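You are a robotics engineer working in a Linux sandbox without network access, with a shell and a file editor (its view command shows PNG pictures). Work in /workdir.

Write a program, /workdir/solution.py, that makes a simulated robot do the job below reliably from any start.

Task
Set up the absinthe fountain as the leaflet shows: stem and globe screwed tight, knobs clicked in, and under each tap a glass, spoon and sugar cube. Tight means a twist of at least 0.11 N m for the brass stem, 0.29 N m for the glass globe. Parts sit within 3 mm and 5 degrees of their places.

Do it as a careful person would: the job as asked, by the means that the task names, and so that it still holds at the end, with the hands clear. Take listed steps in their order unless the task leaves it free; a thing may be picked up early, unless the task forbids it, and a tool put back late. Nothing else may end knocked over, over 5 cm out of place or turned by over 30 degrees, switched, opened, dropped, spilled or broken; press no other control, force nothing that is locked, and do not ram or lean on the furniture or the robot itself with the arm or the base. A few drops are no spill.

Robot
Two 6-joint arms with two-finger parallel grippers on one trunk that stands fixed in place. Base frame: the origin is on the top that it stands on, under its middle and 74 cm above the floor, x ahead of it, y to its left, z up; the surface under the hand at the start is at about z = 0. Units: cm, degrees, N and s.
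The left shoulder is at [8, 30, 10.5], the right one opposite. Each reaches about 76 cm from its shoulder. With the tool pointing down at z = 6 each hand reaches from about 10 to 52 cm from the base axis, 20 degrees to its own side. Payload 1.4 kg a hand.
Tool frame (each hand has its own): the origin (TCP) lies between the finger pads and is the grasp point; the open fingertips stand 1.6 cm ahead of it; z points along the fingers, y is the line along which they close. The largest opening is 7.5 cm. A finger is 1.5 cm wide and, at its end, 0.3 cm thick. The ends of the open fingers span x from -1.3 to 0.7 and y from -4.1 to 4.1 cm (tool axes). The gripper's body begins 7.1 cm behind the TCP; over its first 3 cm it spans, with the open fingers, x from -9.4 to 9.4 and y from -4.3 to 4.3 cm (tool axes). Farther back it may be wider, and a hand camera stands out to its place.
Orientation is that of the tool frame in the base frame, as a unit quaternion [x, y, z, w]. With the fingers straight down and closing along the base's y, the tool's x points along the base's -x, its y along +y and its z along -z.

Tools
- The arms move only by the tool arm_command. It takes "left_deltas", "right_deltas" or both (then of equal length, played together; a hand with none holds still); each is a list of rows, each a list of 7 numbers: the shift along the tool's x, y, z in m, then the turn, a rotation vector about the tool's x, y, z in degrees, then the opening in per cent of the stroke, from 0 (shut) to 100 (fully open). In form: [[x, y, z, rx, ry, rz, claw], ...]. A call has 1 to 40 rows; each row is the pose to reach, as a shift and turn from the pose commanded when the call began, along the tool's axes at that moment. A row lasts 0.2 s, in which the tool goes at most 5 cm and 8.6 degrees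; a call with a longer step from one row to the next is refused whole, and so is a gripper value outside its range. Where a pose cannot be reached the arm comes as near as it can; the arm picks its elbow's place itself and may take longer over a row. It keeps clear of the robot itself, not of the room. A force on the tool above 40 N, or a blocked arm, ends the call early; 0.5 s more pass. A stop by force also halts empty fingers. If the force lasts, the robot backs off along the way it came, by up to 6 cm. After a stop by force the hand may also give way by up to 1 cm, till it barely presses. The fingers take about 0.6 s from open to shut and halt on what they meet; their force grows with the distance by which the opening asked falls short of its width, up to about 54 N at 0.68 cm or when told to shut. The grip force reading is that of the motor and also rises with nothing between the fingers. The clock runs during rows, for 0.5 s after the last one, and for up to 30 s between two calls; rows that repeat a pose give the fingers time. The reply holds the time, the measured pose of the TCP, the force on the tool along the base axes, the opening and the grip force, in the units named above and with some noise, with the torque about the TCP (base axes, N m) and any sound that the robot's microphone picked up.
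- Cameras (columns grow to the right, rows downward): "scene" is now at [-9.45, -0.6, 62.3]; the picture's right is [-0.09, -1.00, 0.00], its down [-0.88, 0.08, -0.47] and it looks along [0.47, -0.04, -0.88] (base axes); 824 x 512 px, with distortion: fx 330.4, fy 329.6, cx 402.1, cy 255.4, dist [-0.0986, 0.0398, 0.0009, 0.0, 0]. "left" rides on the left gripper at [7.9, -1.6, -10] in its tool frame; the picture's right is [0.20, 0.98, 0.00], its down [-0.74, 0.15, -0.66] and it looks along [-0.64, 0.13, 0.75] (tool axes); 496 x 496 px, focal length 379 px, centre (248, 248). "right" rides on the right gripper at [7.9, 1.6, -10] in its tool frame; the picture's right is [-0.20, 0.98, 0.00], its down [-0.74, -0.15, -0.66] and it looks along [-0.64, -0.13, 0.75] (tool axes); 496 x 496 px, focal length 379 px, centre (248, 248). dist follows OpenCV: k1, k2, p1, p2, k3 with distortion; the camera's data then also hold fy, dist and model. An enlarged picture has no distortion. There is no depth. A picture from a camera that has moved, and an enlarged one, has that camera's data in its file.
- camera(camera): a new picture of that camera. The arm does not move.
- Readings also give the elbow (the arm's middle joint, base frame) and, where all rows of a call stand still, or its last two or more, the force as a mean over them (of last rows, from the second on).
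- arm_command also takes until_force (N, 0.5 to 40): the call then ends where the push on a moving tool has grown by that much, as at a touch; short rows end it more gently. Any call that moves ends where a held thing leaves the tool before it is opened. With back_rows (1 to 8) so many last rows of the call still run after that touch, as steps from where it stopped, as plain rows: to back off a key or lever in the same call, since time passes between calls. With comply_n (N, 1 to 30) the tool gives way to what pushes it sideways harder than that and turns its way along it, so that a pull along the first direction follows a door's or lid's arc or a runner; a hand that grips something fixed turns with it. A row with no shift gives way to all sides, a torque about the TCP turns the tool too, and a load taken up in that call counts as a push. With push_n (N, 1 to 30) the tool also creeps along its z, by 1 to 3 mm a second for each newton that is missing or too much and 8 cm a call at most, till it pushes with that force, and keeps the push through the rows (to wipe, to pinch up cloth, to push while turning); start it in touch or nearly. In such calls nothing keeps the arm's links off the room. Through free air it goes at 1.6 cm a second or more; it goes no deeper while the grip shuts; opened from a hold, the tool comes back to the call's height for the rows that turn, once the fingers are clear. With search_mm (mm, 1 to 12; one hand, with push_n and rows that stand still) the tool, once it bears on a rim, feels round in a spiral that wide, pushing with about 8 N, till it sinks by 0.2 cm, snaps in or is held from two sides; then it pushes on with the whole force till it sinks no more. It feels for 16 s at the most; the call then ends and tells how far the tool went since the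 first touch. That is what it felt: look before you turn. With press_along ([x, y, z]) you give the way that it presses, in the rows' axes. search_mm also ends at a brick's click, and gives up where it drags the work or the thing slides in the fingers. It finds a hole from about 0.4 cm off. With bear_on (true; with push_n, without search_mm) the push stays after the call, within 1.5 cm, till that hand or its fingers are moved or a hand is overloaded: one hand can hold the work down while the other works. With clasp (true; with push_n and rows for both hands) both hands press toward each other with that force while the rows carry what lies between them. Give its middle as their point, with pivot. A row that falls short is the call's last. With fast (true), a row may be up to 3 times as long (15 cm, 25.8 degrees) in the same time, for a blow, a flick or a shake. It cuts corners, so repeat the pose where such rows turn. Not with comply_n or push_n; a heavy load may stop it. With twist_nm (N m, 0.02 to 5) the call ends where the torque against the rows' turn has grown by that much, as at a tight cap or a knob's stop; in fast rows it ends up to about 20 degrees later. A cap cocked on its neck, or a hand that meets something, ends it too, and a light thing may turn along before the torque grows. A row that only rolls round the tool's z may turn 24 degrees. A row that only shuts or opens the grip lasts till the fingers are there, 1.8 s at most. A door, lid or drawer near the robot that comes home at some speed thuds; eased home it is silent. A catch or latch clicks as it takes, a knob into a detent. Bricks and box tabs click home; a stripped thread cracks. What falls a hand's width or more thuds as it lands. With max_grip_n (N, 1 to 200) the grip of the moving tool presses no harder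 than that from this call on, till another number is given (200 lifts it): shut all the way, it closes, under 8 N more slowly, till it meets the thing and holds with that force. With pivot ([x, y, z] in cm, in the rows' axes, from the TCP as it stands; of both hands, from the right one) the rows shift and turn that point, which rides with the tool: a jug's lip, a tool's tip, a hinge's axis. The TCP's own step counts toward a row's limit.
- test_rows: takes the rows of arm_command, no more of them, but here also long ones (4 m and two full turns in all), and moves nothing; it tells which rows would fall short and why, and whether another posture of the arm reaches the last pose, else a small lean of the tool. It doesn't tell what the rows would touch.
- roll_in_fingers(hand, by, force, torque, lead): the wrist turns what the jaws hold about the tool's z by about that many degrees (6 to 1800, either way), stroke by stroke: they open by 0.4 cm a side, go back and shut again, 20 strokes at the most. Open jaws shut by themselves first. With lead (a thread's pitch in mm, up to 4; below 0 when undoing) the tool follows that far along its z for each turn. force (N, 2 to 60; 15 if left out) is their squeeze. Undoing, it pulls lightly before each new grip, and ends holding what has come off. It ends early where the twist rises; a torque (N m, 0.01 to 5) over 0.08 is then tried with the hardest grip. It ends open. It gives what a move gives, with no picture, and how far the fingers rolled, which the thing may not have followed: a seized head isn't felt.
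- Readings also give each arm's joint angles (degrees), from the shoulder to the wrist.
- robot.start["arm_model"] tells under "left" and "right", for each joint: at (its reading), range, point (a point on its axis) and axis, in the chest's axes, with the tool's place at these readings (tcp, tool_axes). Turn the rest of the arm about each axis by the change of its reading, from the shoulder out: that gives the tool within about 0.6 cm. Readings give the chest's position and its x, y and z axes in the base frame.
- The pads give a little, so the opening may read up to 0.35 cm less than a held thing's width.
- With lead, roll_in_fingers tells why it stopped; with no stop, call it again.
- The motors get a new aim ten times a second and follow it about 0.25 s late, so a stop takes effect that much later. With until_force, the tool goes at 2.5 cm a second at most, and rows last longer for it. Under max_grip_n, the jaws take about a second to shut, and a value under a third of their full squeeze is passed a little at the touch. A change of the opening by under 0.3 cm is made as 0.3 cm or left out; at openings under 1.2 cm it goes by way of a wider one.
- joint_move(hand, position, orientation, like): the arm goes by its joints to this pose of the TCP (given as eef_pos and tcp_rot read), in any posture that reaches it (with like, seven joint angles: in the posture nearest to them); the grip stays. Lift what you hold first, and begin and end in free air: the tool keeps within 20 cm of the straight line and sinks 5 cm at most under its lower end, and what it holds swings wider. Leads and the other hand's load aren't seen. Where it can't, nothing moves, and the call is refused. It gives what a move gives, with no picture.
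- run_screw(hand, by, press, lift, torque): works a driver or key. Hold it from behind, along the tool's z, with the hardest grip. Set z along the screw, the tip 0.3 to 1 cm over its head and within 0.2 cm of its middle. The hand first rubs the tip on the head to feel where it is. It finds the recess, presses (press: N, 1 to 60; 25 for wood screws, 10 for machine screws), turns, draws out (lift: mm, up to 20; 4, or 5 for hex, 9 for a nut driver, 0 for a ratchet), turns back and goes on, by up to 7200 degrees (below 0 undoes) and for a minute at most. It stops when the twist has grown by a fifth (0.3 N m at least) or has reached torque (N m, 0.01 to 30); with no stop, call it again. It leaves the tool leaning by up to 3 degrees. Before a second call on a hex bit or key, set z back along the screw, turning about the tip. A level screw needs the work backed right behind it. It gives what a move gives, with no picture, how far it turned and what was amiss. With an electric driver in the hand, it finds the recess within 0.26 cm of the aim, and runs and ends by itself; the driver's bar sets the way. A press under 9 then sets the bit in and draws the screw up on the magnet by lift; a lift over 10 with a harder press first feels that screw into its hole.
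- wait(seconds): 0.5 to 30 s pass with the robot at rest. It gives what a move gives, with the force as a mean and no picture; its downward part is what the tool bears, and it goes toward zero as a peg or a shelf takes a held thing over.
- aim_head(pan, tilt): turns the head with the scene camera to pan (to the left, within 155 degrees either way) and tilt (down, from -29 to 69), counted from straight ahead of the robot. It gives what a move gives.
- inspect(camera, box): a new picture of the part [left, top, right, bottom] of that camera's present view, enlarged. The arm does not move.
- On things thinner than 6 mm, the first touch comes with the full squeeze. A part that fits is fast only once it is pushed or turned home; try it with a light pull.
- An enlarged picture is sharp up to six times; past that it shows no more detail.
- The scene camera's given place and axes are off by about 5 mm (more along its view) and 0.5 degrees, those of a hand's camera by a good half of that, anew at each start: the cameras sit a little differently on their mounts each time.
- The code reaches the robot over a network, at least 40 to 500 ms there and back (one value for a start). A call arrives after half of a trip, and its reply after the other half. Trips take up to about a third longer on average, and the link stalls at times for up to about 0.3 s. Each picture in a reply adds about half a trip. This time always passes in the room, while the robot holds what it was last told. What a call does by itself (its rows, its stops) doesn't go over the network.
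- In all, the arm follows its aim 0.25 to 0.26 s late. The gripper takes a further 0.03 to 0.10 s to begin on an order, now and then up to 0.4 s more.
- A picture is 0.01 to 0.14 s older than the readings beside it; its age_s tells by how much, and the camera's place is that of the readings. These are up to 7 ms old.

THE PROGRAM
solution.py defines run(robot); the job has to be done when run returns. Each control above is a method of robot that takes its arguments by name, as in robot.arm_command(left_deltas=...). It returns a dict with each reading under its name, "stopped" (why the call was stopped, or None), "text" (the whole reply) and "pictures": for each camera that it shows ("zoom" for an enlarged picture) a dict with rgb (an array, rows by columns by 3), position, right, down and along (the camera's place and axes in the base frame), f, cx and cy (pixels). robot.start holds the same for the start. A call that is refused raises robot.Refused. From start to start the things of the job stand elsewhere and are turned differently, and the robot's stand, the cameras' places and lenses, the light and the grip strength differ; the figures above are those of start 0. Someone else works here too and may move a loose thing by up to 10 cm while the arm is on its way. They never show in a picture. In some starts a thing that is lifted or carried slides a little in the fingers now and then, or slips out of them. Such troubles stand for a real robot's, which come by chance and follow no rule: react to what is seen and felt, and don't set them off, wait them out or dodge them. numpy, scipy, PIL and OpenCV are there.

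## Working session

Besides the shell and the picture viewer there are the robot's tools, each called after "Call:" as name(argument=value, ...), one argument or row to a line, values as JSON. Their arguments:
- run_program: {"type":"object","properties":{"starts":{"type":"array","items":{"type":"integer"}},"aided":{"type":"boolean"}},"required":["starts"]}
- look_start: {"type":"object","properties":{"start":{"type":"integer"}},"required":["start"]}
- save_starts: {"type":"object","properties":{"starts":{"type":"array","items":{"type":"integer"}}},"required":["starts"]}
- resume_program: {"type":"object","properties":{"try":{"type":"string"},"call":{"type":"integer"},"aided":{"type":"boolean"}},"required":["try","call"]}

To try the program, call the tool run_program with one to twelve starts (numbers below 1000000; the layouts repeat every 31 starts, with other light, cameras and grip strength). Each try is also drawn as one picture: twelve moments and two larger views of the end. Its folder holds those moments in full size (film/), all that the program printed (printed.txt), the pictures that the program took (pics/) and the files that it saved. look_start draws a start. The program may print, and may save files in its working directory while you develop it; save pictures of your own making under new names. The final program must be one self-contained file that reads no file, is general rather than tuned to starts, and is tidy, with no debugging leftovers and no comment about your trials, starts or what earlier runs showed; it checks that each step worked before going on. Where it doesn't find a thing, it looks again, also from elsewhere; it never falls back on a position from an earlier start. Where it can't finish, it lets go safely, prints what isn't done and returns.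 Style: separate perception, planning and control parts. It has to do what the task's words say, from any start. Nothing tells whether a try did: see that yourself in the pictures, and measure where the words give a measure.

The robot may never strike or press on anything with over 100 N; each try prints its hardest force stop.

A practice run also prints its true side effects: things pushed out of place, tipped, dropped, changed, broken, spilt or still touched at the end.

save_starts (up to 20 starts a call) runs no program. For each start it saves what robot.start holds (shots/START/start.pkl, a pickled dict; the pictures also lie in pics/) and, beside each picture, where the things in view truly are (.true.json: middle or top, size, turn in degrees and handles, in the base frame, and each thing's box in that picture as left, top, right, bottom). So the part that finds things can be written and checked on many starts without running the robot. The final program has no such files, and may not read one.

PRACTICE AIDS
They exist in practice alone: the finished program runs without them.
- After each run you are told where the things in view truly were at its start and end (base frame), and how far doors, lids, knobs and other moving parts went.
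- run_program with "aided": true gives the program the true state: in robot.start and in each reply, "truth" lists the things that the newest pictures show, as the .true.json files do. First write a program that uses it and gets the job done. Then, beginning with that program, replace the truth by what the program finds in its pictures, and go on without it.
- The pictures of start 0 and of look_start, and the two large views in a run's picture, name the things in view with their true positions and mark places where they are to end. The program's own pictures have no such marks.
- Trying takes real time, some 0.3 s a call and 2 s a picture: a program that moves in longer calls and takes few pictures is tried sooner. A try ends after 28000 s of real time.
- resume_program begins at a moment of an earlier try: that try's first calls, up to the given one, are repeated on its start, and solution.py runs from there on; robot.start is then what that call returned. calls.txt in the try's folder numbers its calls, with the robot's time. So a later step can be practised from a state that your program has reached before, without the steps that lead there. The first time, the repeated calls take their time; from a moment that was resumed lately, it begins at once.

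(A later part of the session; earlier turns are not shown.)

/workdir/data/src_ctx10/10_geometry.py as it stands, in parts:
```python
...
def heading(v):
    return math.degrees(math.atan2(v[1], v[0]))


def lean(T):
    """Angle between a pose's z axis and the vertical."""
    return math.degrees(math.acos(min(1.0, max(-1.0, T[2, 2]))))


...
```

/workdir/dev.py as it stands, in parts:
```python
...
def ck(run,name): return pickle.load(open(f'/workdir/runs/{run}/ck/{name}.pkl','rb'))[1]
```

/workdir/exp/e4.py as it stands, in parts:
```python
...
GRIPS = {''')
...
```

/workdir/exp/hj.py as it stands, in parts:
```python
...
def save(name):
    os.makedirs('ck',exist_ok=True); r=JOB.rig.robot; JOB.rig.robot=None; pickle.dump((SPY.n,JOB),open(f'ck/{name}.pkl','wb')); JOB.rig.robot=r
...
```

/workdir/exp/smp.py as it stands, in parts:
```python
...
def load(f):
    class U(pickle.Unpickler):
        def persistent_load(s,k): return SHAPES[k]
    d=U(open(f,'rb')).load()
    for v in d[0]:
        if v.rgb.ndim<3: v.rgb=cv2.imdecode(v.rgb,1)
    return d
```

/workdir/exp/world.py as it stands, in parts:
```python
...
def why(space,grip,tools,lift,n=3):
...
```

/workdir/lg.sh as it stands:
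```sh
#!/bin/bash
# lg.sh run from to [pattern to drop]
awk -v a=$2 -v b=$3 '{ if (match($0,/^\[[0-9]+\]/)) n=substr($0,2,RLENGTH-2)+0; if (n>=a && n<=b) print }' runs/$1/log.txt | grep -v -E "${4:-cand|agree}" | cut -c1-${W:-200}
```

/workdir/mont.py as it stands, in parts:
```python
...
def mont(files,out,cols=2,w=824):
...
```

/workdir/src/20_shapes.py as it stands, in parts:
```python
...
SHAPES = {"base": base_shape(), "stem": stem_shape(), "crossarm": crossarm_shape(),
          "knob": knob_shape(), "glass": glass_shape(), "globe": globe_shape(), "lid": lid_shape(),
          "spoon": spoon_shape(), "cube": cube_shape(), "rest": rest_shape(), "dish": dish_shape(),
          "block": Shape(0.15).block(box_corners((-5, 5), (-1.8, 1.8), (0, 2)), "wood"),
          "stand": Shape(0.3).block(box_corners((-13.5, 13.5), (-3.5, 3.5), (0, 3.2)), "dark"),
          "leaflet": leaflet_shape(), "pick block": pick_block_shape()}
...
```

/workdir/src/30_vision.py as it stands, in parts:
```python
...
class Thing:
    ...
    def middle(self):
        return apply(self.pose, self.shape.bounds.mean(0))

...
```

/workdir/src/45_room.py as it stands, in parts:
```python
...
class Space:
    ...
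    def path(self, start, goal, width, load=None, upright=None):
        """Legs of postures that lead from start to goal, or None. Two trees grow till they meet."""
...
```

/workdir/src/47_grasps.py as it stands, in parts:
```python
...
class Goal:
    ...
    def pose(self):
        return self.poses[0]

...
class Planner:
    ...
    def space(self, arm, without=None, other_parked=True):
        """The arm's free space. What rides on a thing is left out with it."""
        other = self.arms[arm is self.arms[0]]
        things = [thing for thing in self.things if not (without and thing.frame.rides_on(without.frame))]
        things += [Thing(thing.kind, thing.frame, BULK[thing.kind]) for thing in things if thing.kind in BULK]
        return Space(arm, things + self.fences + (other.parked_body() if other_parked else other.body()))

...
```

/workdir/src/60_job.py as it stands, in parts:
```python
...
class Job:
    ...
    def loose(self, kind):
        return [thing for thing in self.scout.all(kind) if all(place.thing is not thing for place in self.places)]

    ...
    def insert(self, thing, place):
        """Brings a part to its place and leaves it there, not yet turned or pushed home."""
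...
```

```bash
cd /workdir; cat dev.py; cat exp/world.py; ls runs/052_start0/ck | tail -20; ls runs/052_start0/ runs/052_start0/pics | tail -8; cat src/45_room.py
```

```text
"""development helpers: load the sources into one namespace"""
import glob, pickle, time, os, sys
import numpy as np
np.set_printoptions(precision=2,suppress=True,linewidth=200)
for _f in sorted(glob.glob('/workdir/src/[0-9]*.py')):
    exec(compile(open(_f).read(),_f,'exec'),globals())
from PIL import Image
from mont import mont
KIND={'marble base':'base','brass stem':'stem','brass crossarm':'crossarm','green tap knob':'knob','absinthe glass':'glass','glass globe':'globe','brass lid':'lid','slotted spoon':'spoon','sugar cube':'cube'}
def draw(view,things,others=(),scale=1,color=None):
    im=cv2.resize(view.rgb,None,fx=scale,fy=scale,interpolation=cv2.INTER_CUBIC)
    for th in things:
        t=Trace(view,th,list(others)+list(things),400)
        if not len(t): continue
        for p,r in zip(view.project(t.points())[0]*scale-.5,t.rim):
            cv2.circle(im,(int(p[0]*16),int(p[1]*16)),12,color or ((0,255,255) if r else (255,0,255)),-1,cv2.LINE_AA,4)
    return im
def true_pose(t):
    k=KIND[t['name']]; c=np.array(t['centre'],float)
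    if k in('stem','knob'): return None
    T=shift(c[0],c[1],c[2]-t['size'][2]/2 if t['foot_top_z'][0]>.2 else 0)@rot_z(t['yaw'])
    return T@shift(0,2.38,0) if k=='spoon' else T
import types; _m=types.ModuleType('sol'); sys.modules['sol']=_m
for _n,_v in list(globals().items()):
    if isinstance(_v,type): setattr(_m,_v.__name__,_v)
def crash(run,name='crash'): return pickle.load(open(f'/workdir/runs/{run}/{name}.pkl','rb'))[1]
def ck(run,name): return pickle.load(open(f'/workdir/runs/{run}/ck/{name}.pkl','rb'))[1]
from dev import *
KIND.update({'small wooden block':'block','spoon rest':'rest','sugar dish':'dish','pick block':'pick block'})
class FakeRig:
    def __init__(s):
        s.arms=[Arm('left',1),Arm('right',-1)]; s.head_pose=shift(-9,0,62)
        for a in s.arms:
            a.q=PARKED.copy(); a.reading=a.as_read(a.q); a.width=7.5; a.frame.reset(a.present())
    def other(s,a): return s.arms[a is s.arms[0]]
def world(s):
    truth=pickle.load(open(f'/workdir/data/survey{s}.pkl','rb'))[0]; things=[]
    for t in truth:
        k=KIND.get(t['name']); c=np.array(t['centre'])
        if k is None: continue
        if k in('stem','knob'): T=shift(*c)@rot_z(t['yaw'])@rot_y(t['tilt'])@shift(0,0,-t['size'][2]/2)
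        else: T=shift(c[0],c[1],t['foot_top_z'][0])@rot_z(t['yaw'])@shift(0,2.38*(k=='spoon'),0)
        th=Thing(k,Frame()); stand(th,T,.1,1); things.append(th)
    b=[t.position[1] for t in things if t.kind=='block']
    things.append(Thing('leaflet',Frame(shift(53,(b[0] if b else -71.5)+22.5,0))))
    return things
def goals(base,flip=0):
    R=rot_z(flip); top=BOSS_TOP+STEM_COLLAR
    g=[('stem',shift(0,0,STUD_TOP),6,shift(0,0,BOSS_TOP))]
    for x in(-1,1): g.append(('glass',shift(x*RING_X,0,SLAB_TOP),0,None))
    for x in(-1,1): g.append(('spoon',R@shift(x*RING_X,0,SLAB_TOP+GLASS_HEIGHT),0,None))
    for x in(-1,1): g.append(('cube',shift(x*RING_X,0,SLAB_TOP+GLASS_HEIGHT+.2),0,None))
    g.append(('crossarm',shift(0,0,top),0,None))
    for x in(-1,1): g.append(('knob',shift(x*SOCKET_X,0,top+SOCKET_TOP-KNOB_PIN),0,None))
    g.append(('globe',shift(0,0,BOSS_TOP+STEM_TOP),4,shift(0,0,top+3)))
    g.append(('lid',shift(0,0,top+3+GLOBE_HEIGHT-LID_PLUG),0,None))
    return g
top=BOSS_TOP+STEM_COLLAR
def goals(flip=0):
    g=[('stem',shift(0,0,4.35),2.3)]
    for x in(-1,1): g.append(('glass',shift(x*RING_X,0,SLAB_TOP),2))
    for x in(-1,1): g.append(('spoon',shift(x*RING_X,0,SLAB_TOP+GLASS_HEIGHT)@rot_z(flip),1.5))
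    for x in(-1,1): g.append(('cube',shift(x*RING_X,0,SLAB_TOP+GLASS_HEIGHT+.2),1.5))
    g.append(('crossarm',shift(0,0,top),5.3))
    for x in(-1,1): g.append(('knob',shift(x*SOCKET_X,0,top+SOCKET_TOP-KNOB_PIN),2.6))
    g.append(('globe',shift(0,0,top+3.3),2))
    g.append(('lid',shift(0,0,top+3+GLOBE_HEIGHT-LID_PLUG),2))
    return g
def why(space,grip,tools,lift,n=3):
    arm=space.arm; rows=[]; sh=tools.shape[:2]; tools=tools.reshape(-1,4,4); st=[(0,0,grip.opening),(0,lift,grip.width),(grip.back,0,grip.opening)]
    qs=[arm.solve(shift(0,0,u)@tools@shift(0,0,-b)) for b,u,w in st]
    room=np.min([np.minimum(arm.room(q),80-np.abs(np.nan_to_num(q[:,4]))) for q in qs],0)
    ok=np.flatnonzero(room>1.6)
    if not len(ok): i=room.argmax(); print('    ',arm.name,'ik only: room %.1f'%room[i],divmod(i,sh[1]),[q[i].round() for q in qs]); return
    g=np.array([space.clearance(q[ok],s[2]) for q,s in zip(qs,st)])
    for k in np.argsort(-g.min(0))[:n]:
        i=ok[k]; j=g[:,k].argmin(); fr=[(Space(arm,[t]).clearance(qs[j][i],st[j][2])[0],t.kind) for t in space.things]; own=Space(arm,[]).clearance(qs[j][i],st[j][2])[0]
        print('    ',arm.name,divmod(int(i),sh[1]),'room %.1f'%room[i],g[:,k],qs[j][i].round(),'own %.2f'%own,[(round(a,1),b) for a,b in fr if a<own-1e-3 and a<.6])
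def table_of(things):
    pts=np.array([t.position[:2] for t in things if t.kind in GRIPS or t.kind in('base','block','rest','dish')]); h=ConvexHull(pts).equations
    g=np.array(list(itertools.product(np.arange(14,52,4.),np.arange(-100,100,4.))))
    return g[(g@h[:,:2].T+h[:,2]).max(1)<3]
def goal_of(base,kind,P,lift):
    t=TURNS[kind]
    if kind=='lid': return Goal([P@shift(0,0,2.8*np.sin(np.radians(l)))@t@rot_y(-l) for l in(0,6,12)],base,lift,np.repeat([0,2,5],36))
    return Goal(P@t,base,lift)
0919.pkl
0942x.pkl
0947.pkl
0992.pkl
0997.pkl
0997x.pkl
1041x.pkl
1044.pkl
1131.pkl
1133.pkl
1133x.pkl
1135.pkl
1135x.pkl
1137.pkl
1137x.pkl
1139.pkl
1139x.pkl
1141.pkl
1141x.pkl
1143x.pkl
996_scene.json
996_scene.png
997_zoom.json
997_zoom.png
998_zoom.json
998_zoom.png
999_zoom.json
999_zoom.png


# ------------------------------------------------------------------------------------------------
# Planning: clearance and paths
# ------------------------------------------------------------------------------------------------

TRAVEL_GAP = 1.5     # kept from everything on the way
FAR = 4.0            # clearances are not told apart beyond this
EFFORT = np.array([0.5, 0.5, 0.4, 0.25, 0.2, 0.12])   # cm that a degree of each joint may move the hand
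POLE = Thing("pole", Frame(), Shape().solid(rod((0, 0, 0), (0, 0, 3), 6))
             .solid(np.vstack([rod((0, 0, 0), (0, 0, 30), 3.5), rod((-9, 0, 55), (-9, 0, 70), 9)])))


def fence(x, y):
    return Thing("fence", Frame(), Shape().solid(box_corners(x, y, (-10, 200))))


def flank(y):
    """Room for whatever may stand on the table between these limits: low things in front, a leaflet behind."""
    profile = (14, -10), (14, 10.5), (23, 14), (66, 28), (200, 28), (200, -10)
    return Thing("fence", Frame(), Shape().solid([(x, side, z) for x, z in profile for side in y]))


REACH = np.array([(-3, -105), (71, 105)])        # two corners of the area in which the arms work
UNSEEN = flank((-200, 200))                      # where things may stand that are not found yet


def link_balls():
    rows = []
    for link, a, b, radius in LINKS:
        count = int(norm(np.subtract(b, a)) / radius) + 2
        rows.append((link, np.linspace(a, b, count), np.full(count, radius)))
    return rows


LINK_BALLS = link_balls()


def distances(things, points, radii, floor=0):
    """The least distance from each row of balls to the things and the table."""
    least = np.minimum((points[..., 2] - radii).min(-1) - floor, FAR)
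    low, high = (points - radii[:, None]).min(1) - FAR, (points + radii[:, None]).max(1) + FAR
    for thing in things:
        corners = thing.corners()
        rows = np.flatnonzero(((low < corners.max(0)) & (high > corners.min(0))).all(1))
        if len(rows):
            local = apply(inverse(thing.pose), points[rows])
            outside = np.maximum(np.maximum(thing.shape.bounds[0] - local, local - thing.shape.bounds[1]), 0)
            boxed = norm(outside) - radii
            row, ball = np.nonzero(boxed < least[rows, None].clip(0.01))
            found = thing.shape.distance(local[row, ball]) - radii[ball]
            np.minimum.at(least, rows[row], np.where(outside[row, ball].any(1),
                                                     np.maximum(found, boxed[row, ball]), found))
    return least


class Space:
    """The free space of one arm among things that stand still."""

    def __init__(self, arm, things):
        self.arm, self.things = arm, list(things) + [POLE]
        self.least_room = min(arm.room(arm.q) - 0.5, 0)

    def clearance(self, q, width, load=None):
        """For each posture, the least distance of the arm, and of a load's points, from anything."""
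        q = np.atleast_2d(q)
        result = np.full(len(q), -9.0)
        good = self.arm.room(q) > self.least_room
        if not good.any():
            return result
        frames = self.arm.links(q[good])
        balls = [finger_balls(round(width, 1)), hand_balls(self.arm.side)]
        balls = np.vstack(balls + ([] if load is None else [np.column_stack([load, np.zeros(len(load))])]))
        hand, radii = apply(frames[-1], balls[:, :3]), balls[:, 3]
        links = [apply(frames[link], centres) for link, centres, _ in LINK_BALLS]
        limbs = np.concatenate([links[0][:, 2:]] + links[1:], 1)
        limb_radii = np.concatenate([r for _, _, r in LINK_BALLS])[2:]
        from_shoulder = apply(inverse(frames[1]), hand)
        from_shoulder[..., 2] -= from_shoulder[..., 2].clip(0, UPPER_ARM[2])
        result[good] = np.min([distances(self.things + [self.arm.pedestal, self.arm.guard], hand, radii),
                               distances(self.things, limbs, limb_radii) - 0.5,
                               (norm(from_shoulder) - radii).min(1) - LINKS[0][3]], 0)
        for snag in self.arm.snags:
            result = np.minimum(result, norm((q - snag) * EFFORT) / 2 - 0.3)
        return result

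    def shades(self, q, point, eye):
        """In which postures the arm hides a point from an eye."""
        frames, hand = self.arm.links(q), hand_balls(self.arm.side)
        centres = [apply(frames[-1], hand[:, :3])] + [apply(frames[link], c) for link, c, _ in LINK_BALLS]
        radii = np.concatenate([hand[:, 3]] + [r for _, _, r in LINK_BALLS])
        return (norm(np.cross(np.concatenate(centres, 1) - point, unit(eye - point))) < radii + 0.5).any(1)

    def levelled(self, q, upright):
        """Postures near q in which a way given in the tool frame points straight up."""
        if upright is None:
            return q
        T = self.arm.tool(q)
        way = T[:, :3, :3] @ upright
        turn = unit(np.cross(way, UP)) * np.arccos(way[:, 2:].clip(-1, 1))
        T[:, :3, :3] = Rotation.from_rotvec(turn).as_matrix() @ T[:, :3, :3]
        return self.arm.solve(T)

    def leg(self, a, b, upright):
        """Postures from a to b, close enough together for a check."""
        share = np.linspace(0, 1, int(np.abs(b - a) @ EFFORT) + 3)[:, None]
        q = a + share * (b - a)
        level = self.levelled(q, upright)
        return level + (1 - share) * (a - level[0]) + share * (b - level[-1])

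    def path(self, start, goal, width, load=None, upright=None):
        """Legs of postures that lead from start to goal, or None. Two trees grow till they meet."""
        random, ends = np.random.default_rng(0), np.array([start, goal])
        end_gaps, end_points = self.clearance(ends, width, load).clip(-1), self.arm.tool(ends)[:, :3, 3]

        def stretch(a, b):
            """The free beginning of the leg from a to b, and whether that is all of it."""
            q = self.leg(a, b, upright)
            away = norm(self.arm.tool(q)[:, None, :3, 3] - end_points)
            needed = np.minimum((end_gaps - 0.15 + 0.25 * away).min(1), TRAVEL_GAP)
            free = (self.clearance(q[1:], width, load) >= needed[1:]) & (np.abs(np.diff(q, axis=0)).max(1) < 20)
            return (q, True) if free.all() else (q[:free.argmin() + 1], False)

        def nearest(tree, q):
            return tree[norm((np.array([branch[-1] for branch in tree]) - q) * EFFORT).argmin()]

        if stretch(start, goal)[1]:
            return [self.leg(start, goal, upright)]
        trees, routes = ([[start]], [[goal]]), []
        for turn in range(900):
            if len(routes) >= (4 if turn < 150 else 1):
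                break
            tree, other = trees[turn % 2], trees[1 - turn % 2]
            targets = start + (random.random((12, 1)) * 1.6 - 0.3).clip(0, 1) * (goal - start)
            targets += random.normal(size=(12, 6)) * random.random((12, 1)) * [35, 25, 25, 35, 30, 30]
            targets[:, 1] -= 25 * random.random(12)
            targets = self.levelled(targets.clip(LOWER + 4, UPPER - 4), upright)
            target = targets[(self.clearance(targets, width, load) > TRAVEL_GAP + 1).argmax()]
            branch = nearest(tree, target)
            q, whole = stretch(branch[-1], target)
            if not whole and (len(q) < 5 or not stretch(branch[-1], target := q[len(q) * 2 // 3])[1]):
                continue
            tree.append(branch + [target])
            for facing in (other[0], nearest(other, target)):
                if stretch(target, facing[-1])[1]:
                    routes.append((tree[-1] + facing[::-1])[::-1 if turn % 2 else 1])
                    break
        for route in routes:
            for i in range(len(route)):
                j = next((j for j in range(len(route) - 1, i + 1, -1) if stretch(route[i], route[j])[1]), i + 1)
                del route[i + 1:j]
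        best = min(routes, key=lambda r: (norm(np.diff(r, axis=0) * EFFORT) + 6).sum(), default=None)
        return best and [self.leg(a, b, upright) for a, b in zip(best, best[1:])]
```

View /workdir/runs/052_start0/film.png

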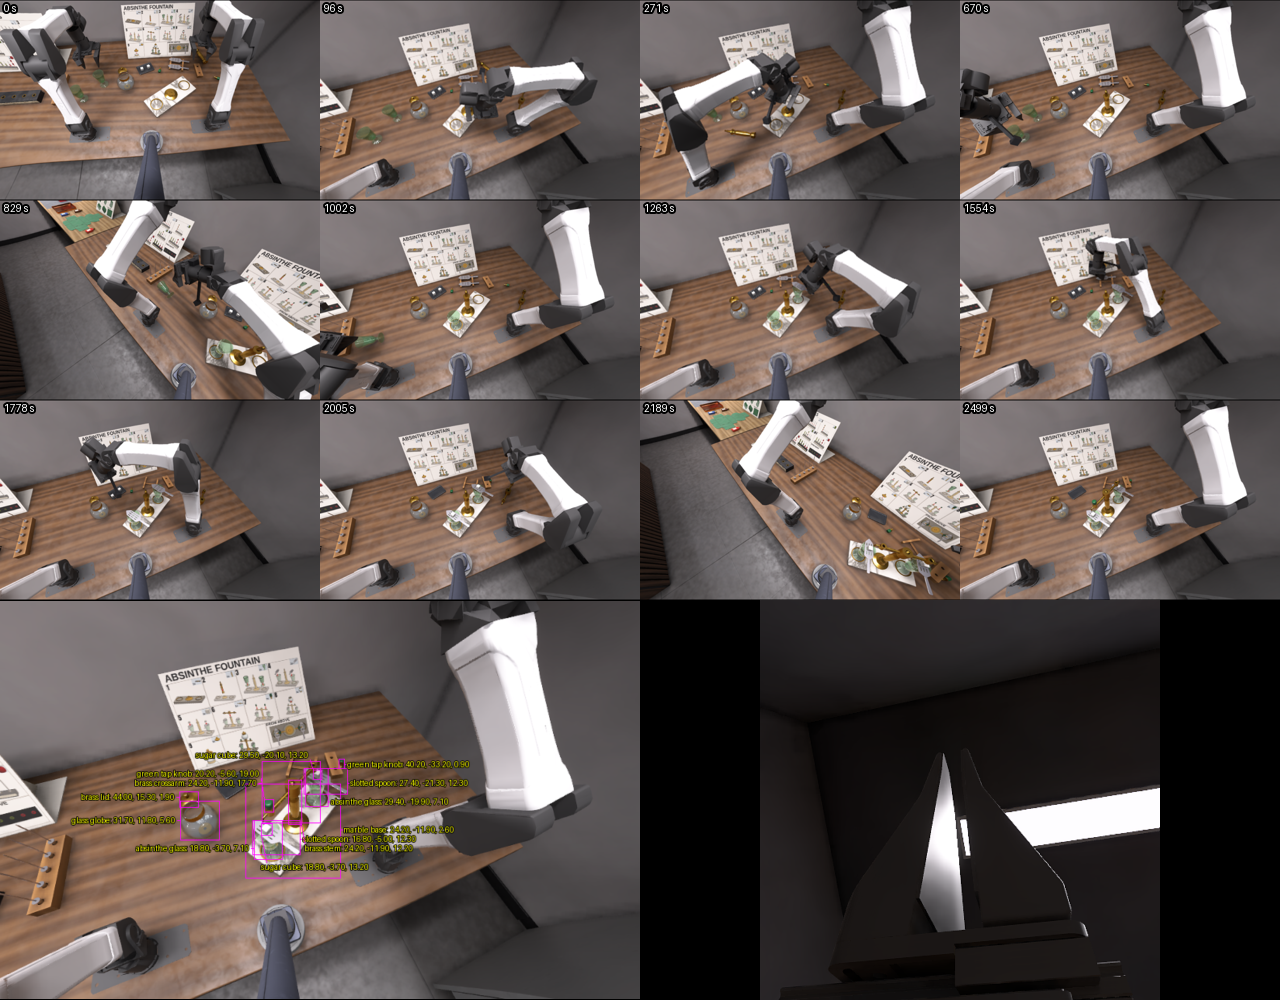

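```bash
cd /workdir; cat > /tmp/a.py <<'E'
import sys; sys.path.insert(0,'/workdir/exp')
from world import *
J=ck('052_start0','1133x')
for t in J.things: print(t.kind,t.middle.round(1),round(heading(t.pose[:3,0])),round(lean(t.pose)),round(J.scout.scores.get(t,0),2))
print(SHAPES['block'].bounds)
k=J.loose('knob')[0]
for a in J.rig.arms:
  for g in GRIPS['knob']: why(J.planner.space(a,k),g,k.pose@g.poses,2)
E
./py /tmp/a.py; ls runs/052_start0/pics | grep -E '^10[012]' | tr '\n' ' '; ls runs/052_start0/fits | grep -E '^10[012]'
```

```text
base [ 24.5 -11.7   2.7] 123 0 0
leaflet [64.7 -9.1 13.2] -1 0 0.61
pick block [34.5 51.6  2.6] 179 0 0.43
dish [45.5  1.2  0.4] 110 0 0.75
block [ 40.7 -31.5   1. ] 179 0 0.62
globe [32.4 12.1  5.6] -13 0 0.5
glass [19.3 -3.5  7.2] 122 0 0.75
lid [44.8 15.5  1.9] 17 0 0.75
spoon [ 27.9 -21.2  12.3] -57 0 0.85
cube [ 29.9 -20.   13.1] 122 0 0.72
rest [ 46.9 -18.8   0.8] 75 0 0
stem [ 24.5 -11.7  12.1] 123 1 0.9
glass [ 29.7 -19.8   7.1] 123 1 0.83
spoon [17.3 -4.7 12.3] -58 0 0.73
cube [19.2 -3.5 13.2] 123 0 0.77
crossarm [ 24.5 -11.8  17.9] 121 0 0.83
knob [ 40.4 -33.2   0.9] 156 91 0.76
knob [20.6 -5.4 19.2] 121 0 0.88
[[-5.  -1.8  0. ]
 [ 5.   1.8  2. ]]
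     left (7, 30) room 3.4 [-1.13 -0.29 -2.  ] [-52.  65.  56.  -6.  20. -62.] own 0.10 [(np.float64(-0.6), 'block'), (np.float64(-0.3), 'rest'), (np.float64(-2.0), 'glass')]
     left (7, 29) room 15.3 [-2.12 -0.71 -2.08] [-52.  76.  47. -14.  24. -71.] own -2.12 []
     left (20, 30) room 5.9 [-1.03 -0.29 -2.2 ] [-52.  64.  58.  -6.  20. -62.] own 0.20 [(np.float64(-0.7), 'block'), (np.float64(-0.2), 'rest'), (np.float64(-2.2), 'glass')]
     left (8, 28) room 7.2 [-2.65 -1.5  -1.34] [-52.  77.  40.   3.  23. -96.] own -2.65 []
     left (9, 31) room 10.0 [-2.99 -3.07 -2.57] [-53.  73.  42.  -7.  27. -36.] own -0.99 [(np.float64(-3.1), 'base'), (np.float64(-1.9), 'glass')]
     left (2, 28) room 16.4 [-3.21 -1.21 -2.32] [-53.  73.  47.  -5.  45.  81.] own -3.21 []
     left ik only: room -14.2 (np.int64(0), np.int64(0)) [array([ -55.,   78.,   14.,   81.,   13., -122.]), array([ -55.,   76.,   14.,   83.,   13., -122.]), array([ -55.,   75.,   14.,   84.,   13., -121.])]
     right (17, 4) room 23.3 [-0.56  0.63  1.73] [-24.  35.  93.  57. -40.  -3.] own -0.56 []
     right (17, 3) room 23.5 [-0.58  0.77  2.05] [-21.  33.  92.  58. -30.   2.] own -0.33 [(np.float64(-0.6), 'block')]
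     right (16, 4) room 10.0 [-0.59  0.68  1.65] [-24.  43.  81.  71. -39.  -9.] own -0.59 []
     right (0, 3) room 8.9 [-0.52  1.04  2.17] [-15.  40.  78.  72. -24. -26.] own -0.36 [(np.float64(-0.5), 'block')]
     right (5, 3) room 42.5 [-0.58  0.32  1.77] [-22.  20. 111.  39. -24.  37.] own -0.37 [(np.float64(-0.6), 'block')]
     right (5, 4) room 44.6 [-0.65  0.2   1.79] [-26.  22. 113.  36. -35.  35.] own -0.65 []
     right (2, 0) room 28.4 [-0.99  0.48  1.44] [ -4.  20. 104.  53. -10. -69.] own 0.43 [(np.float64(-1.0), 'block')]
     right (4, 33) room 27.6 [-0.99  0.5   1.48] [ -3.  21. 103.  54.  -8. -68.] own 0.45 [(np.float64(-1.0), 'block')]
     right (0, 2) room 26.5 [-0.99  0.53  1.52] [ -1.  22. 101.  55.  -5. -66.] own 0.47 [(np.float64(-1.0), 'block')]
1001_zoom.json 1001_zoom.png 1002_right.json 1002_right.png 1004_zoom.json 1004_zoom.png 1005_right.json 1005_right.png 1006_zoom.json 1006_zoom.png 1007_zoom.json 1007_zoom.png 100_zoom.json 100_zoom.png 1010_zoom.json 1010_zoom.png 1011_right.json 1011_right.png 1017_zoom.json 1017_zoom.png 1018_right.json 1018_right.png 101_zoom.json 101_zoom.png 1020_zoom.json 1020_zoom.png 1021_right.json 1021_right.png 1025_zoom.json 1025_zoom.png 1026_right.json 1026_right.png 102_zoom.json 102_zoom.png 1014.jpg
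1017.jpg
1027.jpg
```

```bash
cd /workdir; cat mont.py; python - <<'E'
from PIL import Image
ims=[Image.open(f'runs/052_start0/pics/{n}.png').convert('RGB') for n in ['1011_right','1018_right','1010_zoom']]
w=sum(i.width for i in ims); m=Image.new('RGB',(w,512)); x=0
for i in ims: m.paste(i,(x,0)); x+=i.width
m.resize((w*3//4,384)).save('t.png')
E
```

```text
import sys
from PIL import Image, ImageDraw
def mont(files,out,cols=2,w=824):
    ims=[Image.open(f).convert('RGB') if isinstance(f,str) else Image.fromarray(f) for f in files]
    ims=[i.resize((w,int(i.height*w/i.width)),Image.LANCZOS) if i.width!=w else i for i in ims]
    h=max(i.height for i in ims); rows=(len(ims)+cols-1)//cols
    M=Image.new('RGB',(cols*w,rows*h))
    for k,i in enumerate(ims):
        M.paste(i,((k%cols)*w,(k//cols)*h))
        ImageDraw.Draw(M).text(((k%cols)*w+3,(k//cols)*h+3),files[k].split('/')[-1][:-4] if isinstance(files[k],str) else str(k),fill=(255,255,0))
    M.save(out)
if __name__=='__main__':
    mont(sys.argv[4:],sys.argv[1],int(sys.argv[2]),int(sys.argv[3]))
```

View /workdir/t.png

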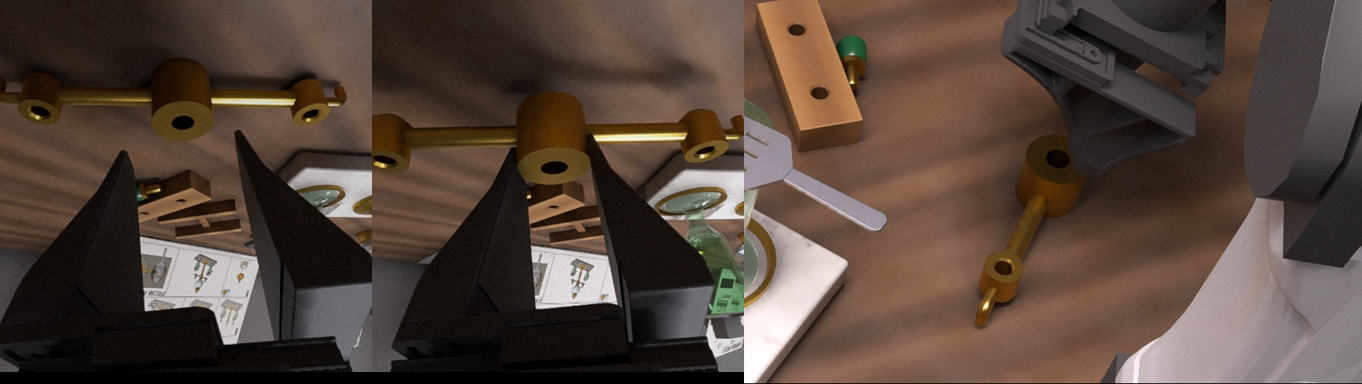

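```bash
cd /workdir; cat > /tmp/a.py <<'E'
from dev import *
import json
fs=sorted(glob.glob('/workdir/runs/052_start0/pics/*_zoom.json')+glob.glob('/workdir/runs/052_start0/pics/*_scene.json'),key=lambda f:int(os.path.basename(f).split('_')[0]))
ims=[];last=-99
print(json.load(open(fs[5])))
for f in fs:
    j=json.load(open(f)); n=int(os.path.basename(f).split('_')[0])
    if j['position'][2]<58 or j['position'][0]>0 or j['f']>420 or n-last<25: continue
    p=np.array([38,-35,1.])-j['position']; u=p@j['right']/(p@j['along'])*j['f']+j['cx']; v=p@j['down']/(p@j['along'])*j['f']+j['cy']
    if not(60<u<760 and 60<v<450): continue
    im=np.array(Image.open(f[:-4]+'png').convert('RGB'))[int(v)-55:int(v)+55,int(u)-55:int(u)+55]
    im=cv2.resize(im,(220,220),interpolation=cv2.INTER_CUBIC); cv2.putText(im,str(n),(100,15),0,.5,(255,255,0)); ims.append(im); last=n
mont(ims,'/workdir/t.png',6,220)
E
./py /tmp/a.py
```

```text
{'position': [-9.14, -2.8, 63.17], 'right': [-0.3776, -0.926, 0.0], 'down': [-0.7589, 0.3095, -0.5729], 'along': [0.5305, -0.2163, -0.8196], 'f': 313.2, 'cx': 403.3, 'cy': 255.3, 'age_s': 0.102}
```

View /workdir/t.png

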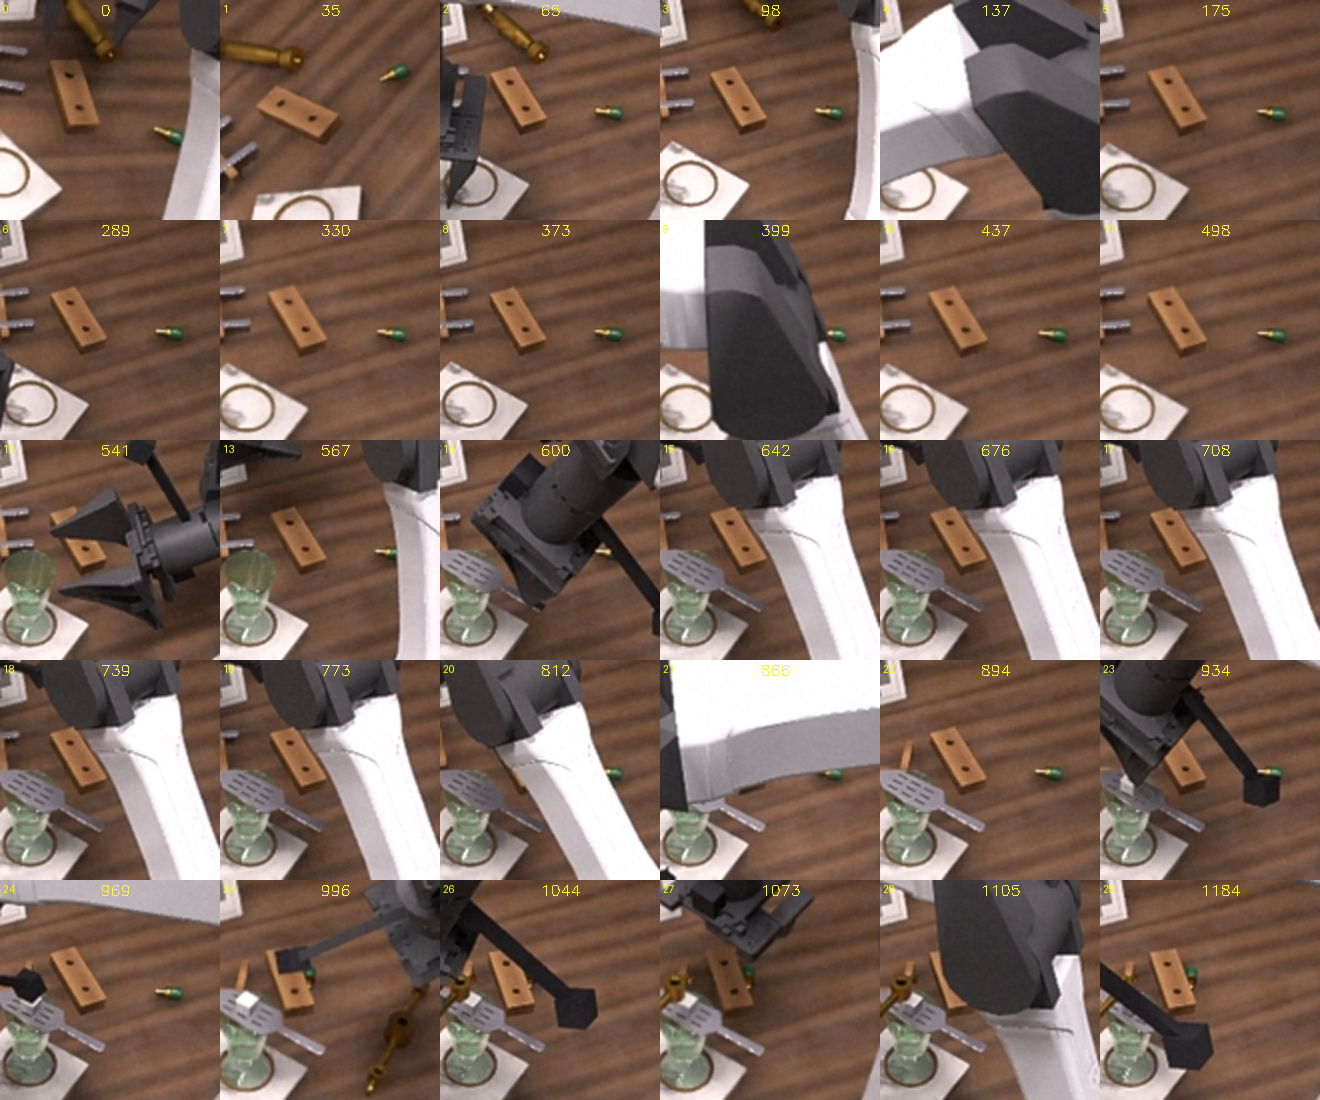

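```bash
cd /workdir; W=150 ./lg.sh 052_start0 557 650 'fit|agree|ease|cand|park|reach|revise (stem|glass)' | head -50; echo ------; W=170 ./lg.sh 052_start5 318 512 'fit|agree|ease|cand|park|revise stem|line_up|lower|REVIEW|TRUE'
```

```text
[557]     revise spoon 0.74 seen 1.80 MOVED 0.03,0.2 est-true [ 0.1  -0.1  -0.01]
[557]
        REVIEW
        stem [-0.01  0.01  0.03]0.2 TRUE [ 0.   -0.    0.05]t0
        glass [ 0.17 -0.03 -0.  ]0.1 TRUE [ 0.26 -0.   -0.05]t0
        glass [-0.01 -0.01  0.  ]0.1 TRUE [ 0.02  0.06 -0.05]t0
        spoon [ 0.   -0.06  0.01]0.5 TRUE [0.17 0.06 0.03]0.0t0
[557] == PLACE spoon cpu 201
[559] take spoon[ 49.  -19.5   1.7] right tilt 12 at [-0.  -0.4  1.8]
[566]    width 3.24
[569]     revise spoon 0.72 seen 1.46  est-true [ 0.08 -0.17  0.  ] w 3.24
[569] carry right goal[ 49.5 -17.2   1.6]
[570] set_down right goal[ 49.5 -17.2   1.6]
[570] line_up right goal[ 49.5 -17.2   1.6] 0.70  0.40
[572]     revise spoon 0.71 seen 1.46  est-true [ 0.08 -0.15  0.09] w 3.24
[572] lower right goal[ 49.5 -17.2   1.6] 0.03
[575] let_go right 
[579] take spoon[ 48.9 -19.5   1.7] right tilt 12 at [-0.  -0.4  1.8]
[586]    width 3.24
[590]     revise spoon 0.71 seen 1.47  est-true [-0.   -0.16  0.11] w 3.24
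[590] carry right goal[ 49.7 -17.2   1.6]
[591] set_down right goal[ 49.7 -17.2   1.6]
[591] line_up right goal[ 49.7 -17.2   1.6] 0.70  0.40
[593]     revise spoon 0.71 seen 1.47  est-true [ 0.05 -0.14  0.06] w 3.24
[593] lower right goal[ 49.7 -17.2   1.6] 0.03
[596] let_go right 
[600] take spoon[ 49.  -19.5   1.7] right tilt 12 at [-0.  -0.4  1.8]
[611]    width 3.24
[614]     revise spoon 0.71 seen 1.48  est-true [-0.   -0.13  0.07] w 3.24
[614] carry right goal[ 49.7 -17.2   1.6]
[615] set_down right goal[ 49.7 -17.2   1.6]
[615] line_up right goal[ 49.7 -17.2   1.6] 0.70  0.40
[617]     revise spoon 0.69 seen 1.49  est-true [ 0.09 -0.2   0.04] w 3.24
[624]     revise spoon 0.72 seen 1.48  est-true [-0.01 -0.18  0.05] w 3.24
[624] lower right goal[ 49.7 -17.2   1.6] 0.03
[629] let_go right 
[633] take spoon[ 49.1 -19.5   1.7] right tilt 12 at [-0.  -0.4  1.8]
[644]    width 3.24
[648]     revise spoon 0.71 seen 1.48  est-true [ 0.01 -0.19  0.12] w 3.24
[648] carry right goal[ 49.8 -17.2   1.6]
[649] set_down right goal[ 49.8 -17.2   1.6]
[649] line_up right goal[ 49.8 -17.2   1.6] 0.70  0.40
------
[322] still missing []
[326] take glass[15.3 42.8  5. ] left tilt 12 at [0. 0. 9.]
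[326] reach glass[15.3 42.8  5. ] left tilt 12 at [0. 0. 9.] 
[333]    width 5.44
[336]     revise glass 0.78 seen 0.96  est-true [-0.35  0.1   0.01] w 5.44
[336] carry left goal[27.1 31.2  2.1]
[337] stopped: stopped in row 7 (left hand): the held thing left the tool; the commanded pose is now the measured one
[337]   ^ at fill>insert>bring>carry>carry>travel>follow>rows>rows
[337] SETBACK the glass is not where it was
[337] let_go left
[340]
[340] == PLACE glass cpu 120
[340] look again ['glass']
[342]     revise glass 0.29 seen 0.95  
[342]     revise glass 0.34 seen 0.61  est-true [ 0.21  0.07 -0.  ]
[342] rise left 
[344] rise right 
[346]     revise glass 0.28 seen 0.97  
[346]     revise glass 0.25 seen 0.83  est-true [-0.6  -1.72 -0.  ]
[346] measure glass[33.3 41.9  2.7]
[352] still missing []
[355] take glass[17.9 16.   5. ] left tilt 24 at [0. 0. 9.]
[355] reach glass[17.9 16.   5. ] left tilt 24 at [0. 0. 9.] 
[362]    width 5.55
[366]     revise glass 0.74 seen 1.36  est-true [-0.06 -0.12  0.08] w 5.55
[366] carry left goal[27.1 31.2  2.1]
[367] stopped: stopped in row 8 (left hand): the held thing left the tool; the commanded pose is now the measured one
[367]   ^ at fill>insert>bring>carry>carry>travel>follow>rows>rows
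[367] SETBACK the glass is not where it was
[367] let_go left
[369] NOTE ['left hand out of reach, approached as far as the arm can: row 5 (row 5: joint 4 at its end (1 is at the shoulder); short by 0.5 cm and 0.0 degrees)']
[370]
[370] == PLACE glass cpu 148
[370] look again ['glass']
[372] measure glass[15.5 16.7  2.7]
[379] still missing []
[384] take glass[33.3 41.9  2.7] left tilt 74 at [0. 0. 9.]
[384] reach glass[33.3 41.9  2.7] left tilt 74 at [0. 0. 9.] 
[390]    width 5.55
[394]     revise glass 0.78 seen 0.68  est-true [-0.19  0.09  0.23] w 5.52
[394] carry left goal[27.1 31.2  2.1]
[397]     revise glass 0.74 seen 1.19  est-true [ 0.04  0.06 -0.06] w 5.52
[404]     revise glass 0.74 seen 1.18  est-true [ 0.02  0.07 -0.09] w 5.52
[406] let_go left
[410]     revise glass 0.71 seen 1.35 MOVED 0.01,0.1 est-true [ 0.04 -0.03  0.03]
[410]
[410] == PLACE glass cpu 187
[413] take glass[15.5 16.7  2.7] right tilt 74 at [0. 0. 9.]
[413] reach glass[15.5 16.7  2.7] right tilt 74 at [0. 0. 9.] 
[417] NOTE ["right hand out of reach, approached as far as the arm can: row 3 (row 3: the arm would meet the robot's body; short by 0.5 cm and 0.0 degrees)"]
[418] NOTE ["right hand out of reach, approached as far as the arm can: row 2 (row 2: the arm would meet the robot's body; short by 0.7 cm and 0.0 degrees)"]
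[418]   ^ at fill>insert>bring>take>reach>glide>follow>rows>rows
[418] SETBACK the right arm fell short
[418] let_go right
[421]     revise glass 0.00 seen 0.00  est-true [-0.03 -0.03  0.04]
[421]
[421] == PLACE glass cpu 189
[423] take glass[15.5 16.7  2.7] right tilt 74 at [0. 0. 9.]
[423] reach glass[15.5 16.7  2.7] right tilt 74 at [0. 0. 9.] 
[428] NOTE ["right hand out of reach, approached as far as the arm can: row 3 (row 3: the arm would meet the robot's body; short by 0.6 cm and 0.0 degrees)"]
[428]   ^ at fill>insert>bring>take>reach>glide>follow>rows>rows
[428] SETBACK the right arm fell short
[428] let_go right
[431]     revise glass 0.88 seen 0.22 MOVED 0.14,0.1 est-true [-0.56 -0.05  0.04]
[431] examine stem
[431] close_views stem[27.4 21.5 11.7] 
[437]   -> True [0.14 0.63] [-0.    0.    0.05]t0
[437] examine glass
[437] close_views glass[27.3 31.2  7.1] 
[443]     revise glass 0.70 seen 1.75 MOVED 0.00,0.1 est-true [ 0.18 -0.04  0.05]
[443]   -> True [0.08 0.32] [-0.    0.17 -0.05]t0
[443]
[443] == PLACE glass cpu 194
[447] take glass[15.5 16.7  2.7] left tilt 75 at [-0.3  0.1  5.6]
[447] reach glass[15.5 16.7  2.7] left tilt 75 at [-0.3  0.1  5.6] 
[454]   ^ at fill>insert>bring>take>shut_on
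[454] SETBACK the glass is not where it was
[454] let_go left
[457]     revise glass 0.00 seen 0.00  est-true [ 0.04 -0.03  0.04]
[457]
[457] == PLACE glass cpu 199
[457] look again ['glass']
[458] rise left 
[460] rise right 
[462] measure glass[15.5 16.7  2.7]
[468] still missing []
[472] take glass[15.5 16.7  2.7] left tilt 85 at [-0.3  0.1  5.5]
[472] reach glass[15.5 16.7  2.7] left tilt 85 at [-0.3  0.1  5.5] 
[482]    width 4.46
[485]     revise glass 0.74 seen 1.44  est-true [-0.76 -0.09  0.06] w 4.46
[485] carry left goal[22.3 44.5  2.5]
[488] DROP glass row 4 from [15.4 16.6  4.8] at [16.1 16.  10. ] -> [13.9, 19.4, 2.7] tilt 88
[488]   ^ at fill>insert>bring>carry>carry>travel>follow>rows
[488] SETBACK the glass is not where it was
[488] let_go left
[491]     revise glass 0.74 seen 0.27 MOVED 0.00,0.0 est-true [-0.01 -0.04  0.04]
[491]
[491] == PLACE glass cpu 225
[491] look again ['glass']
[493] measure glass[13.9 19.4  2.7]
[500] still missing []
[503] take glass[13.9 19.4  2.7] right tilt 74 at [0. 0. 9.]
[503] reach glass[13.9 19.4  2.7] right tilt 74 at [0. 0. 9.] 
[508] NOTE ["right hand out of reach, approached as far as the arm can: row 2 (row 2: the arm would meet the robot's body; short by 0.8 cm and 0.0 degrees)"]
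[508]   ^ at fill>insert>bring>take>reach>glide>follow>rows>rows
[508] SETBACK the right arm fell short
[508] let_go right
[511]     revise glass 0.00 seen 0.00 MOVED 0.01,0.1 est-true [-0.29 -0.05  0.04]
[511]
```

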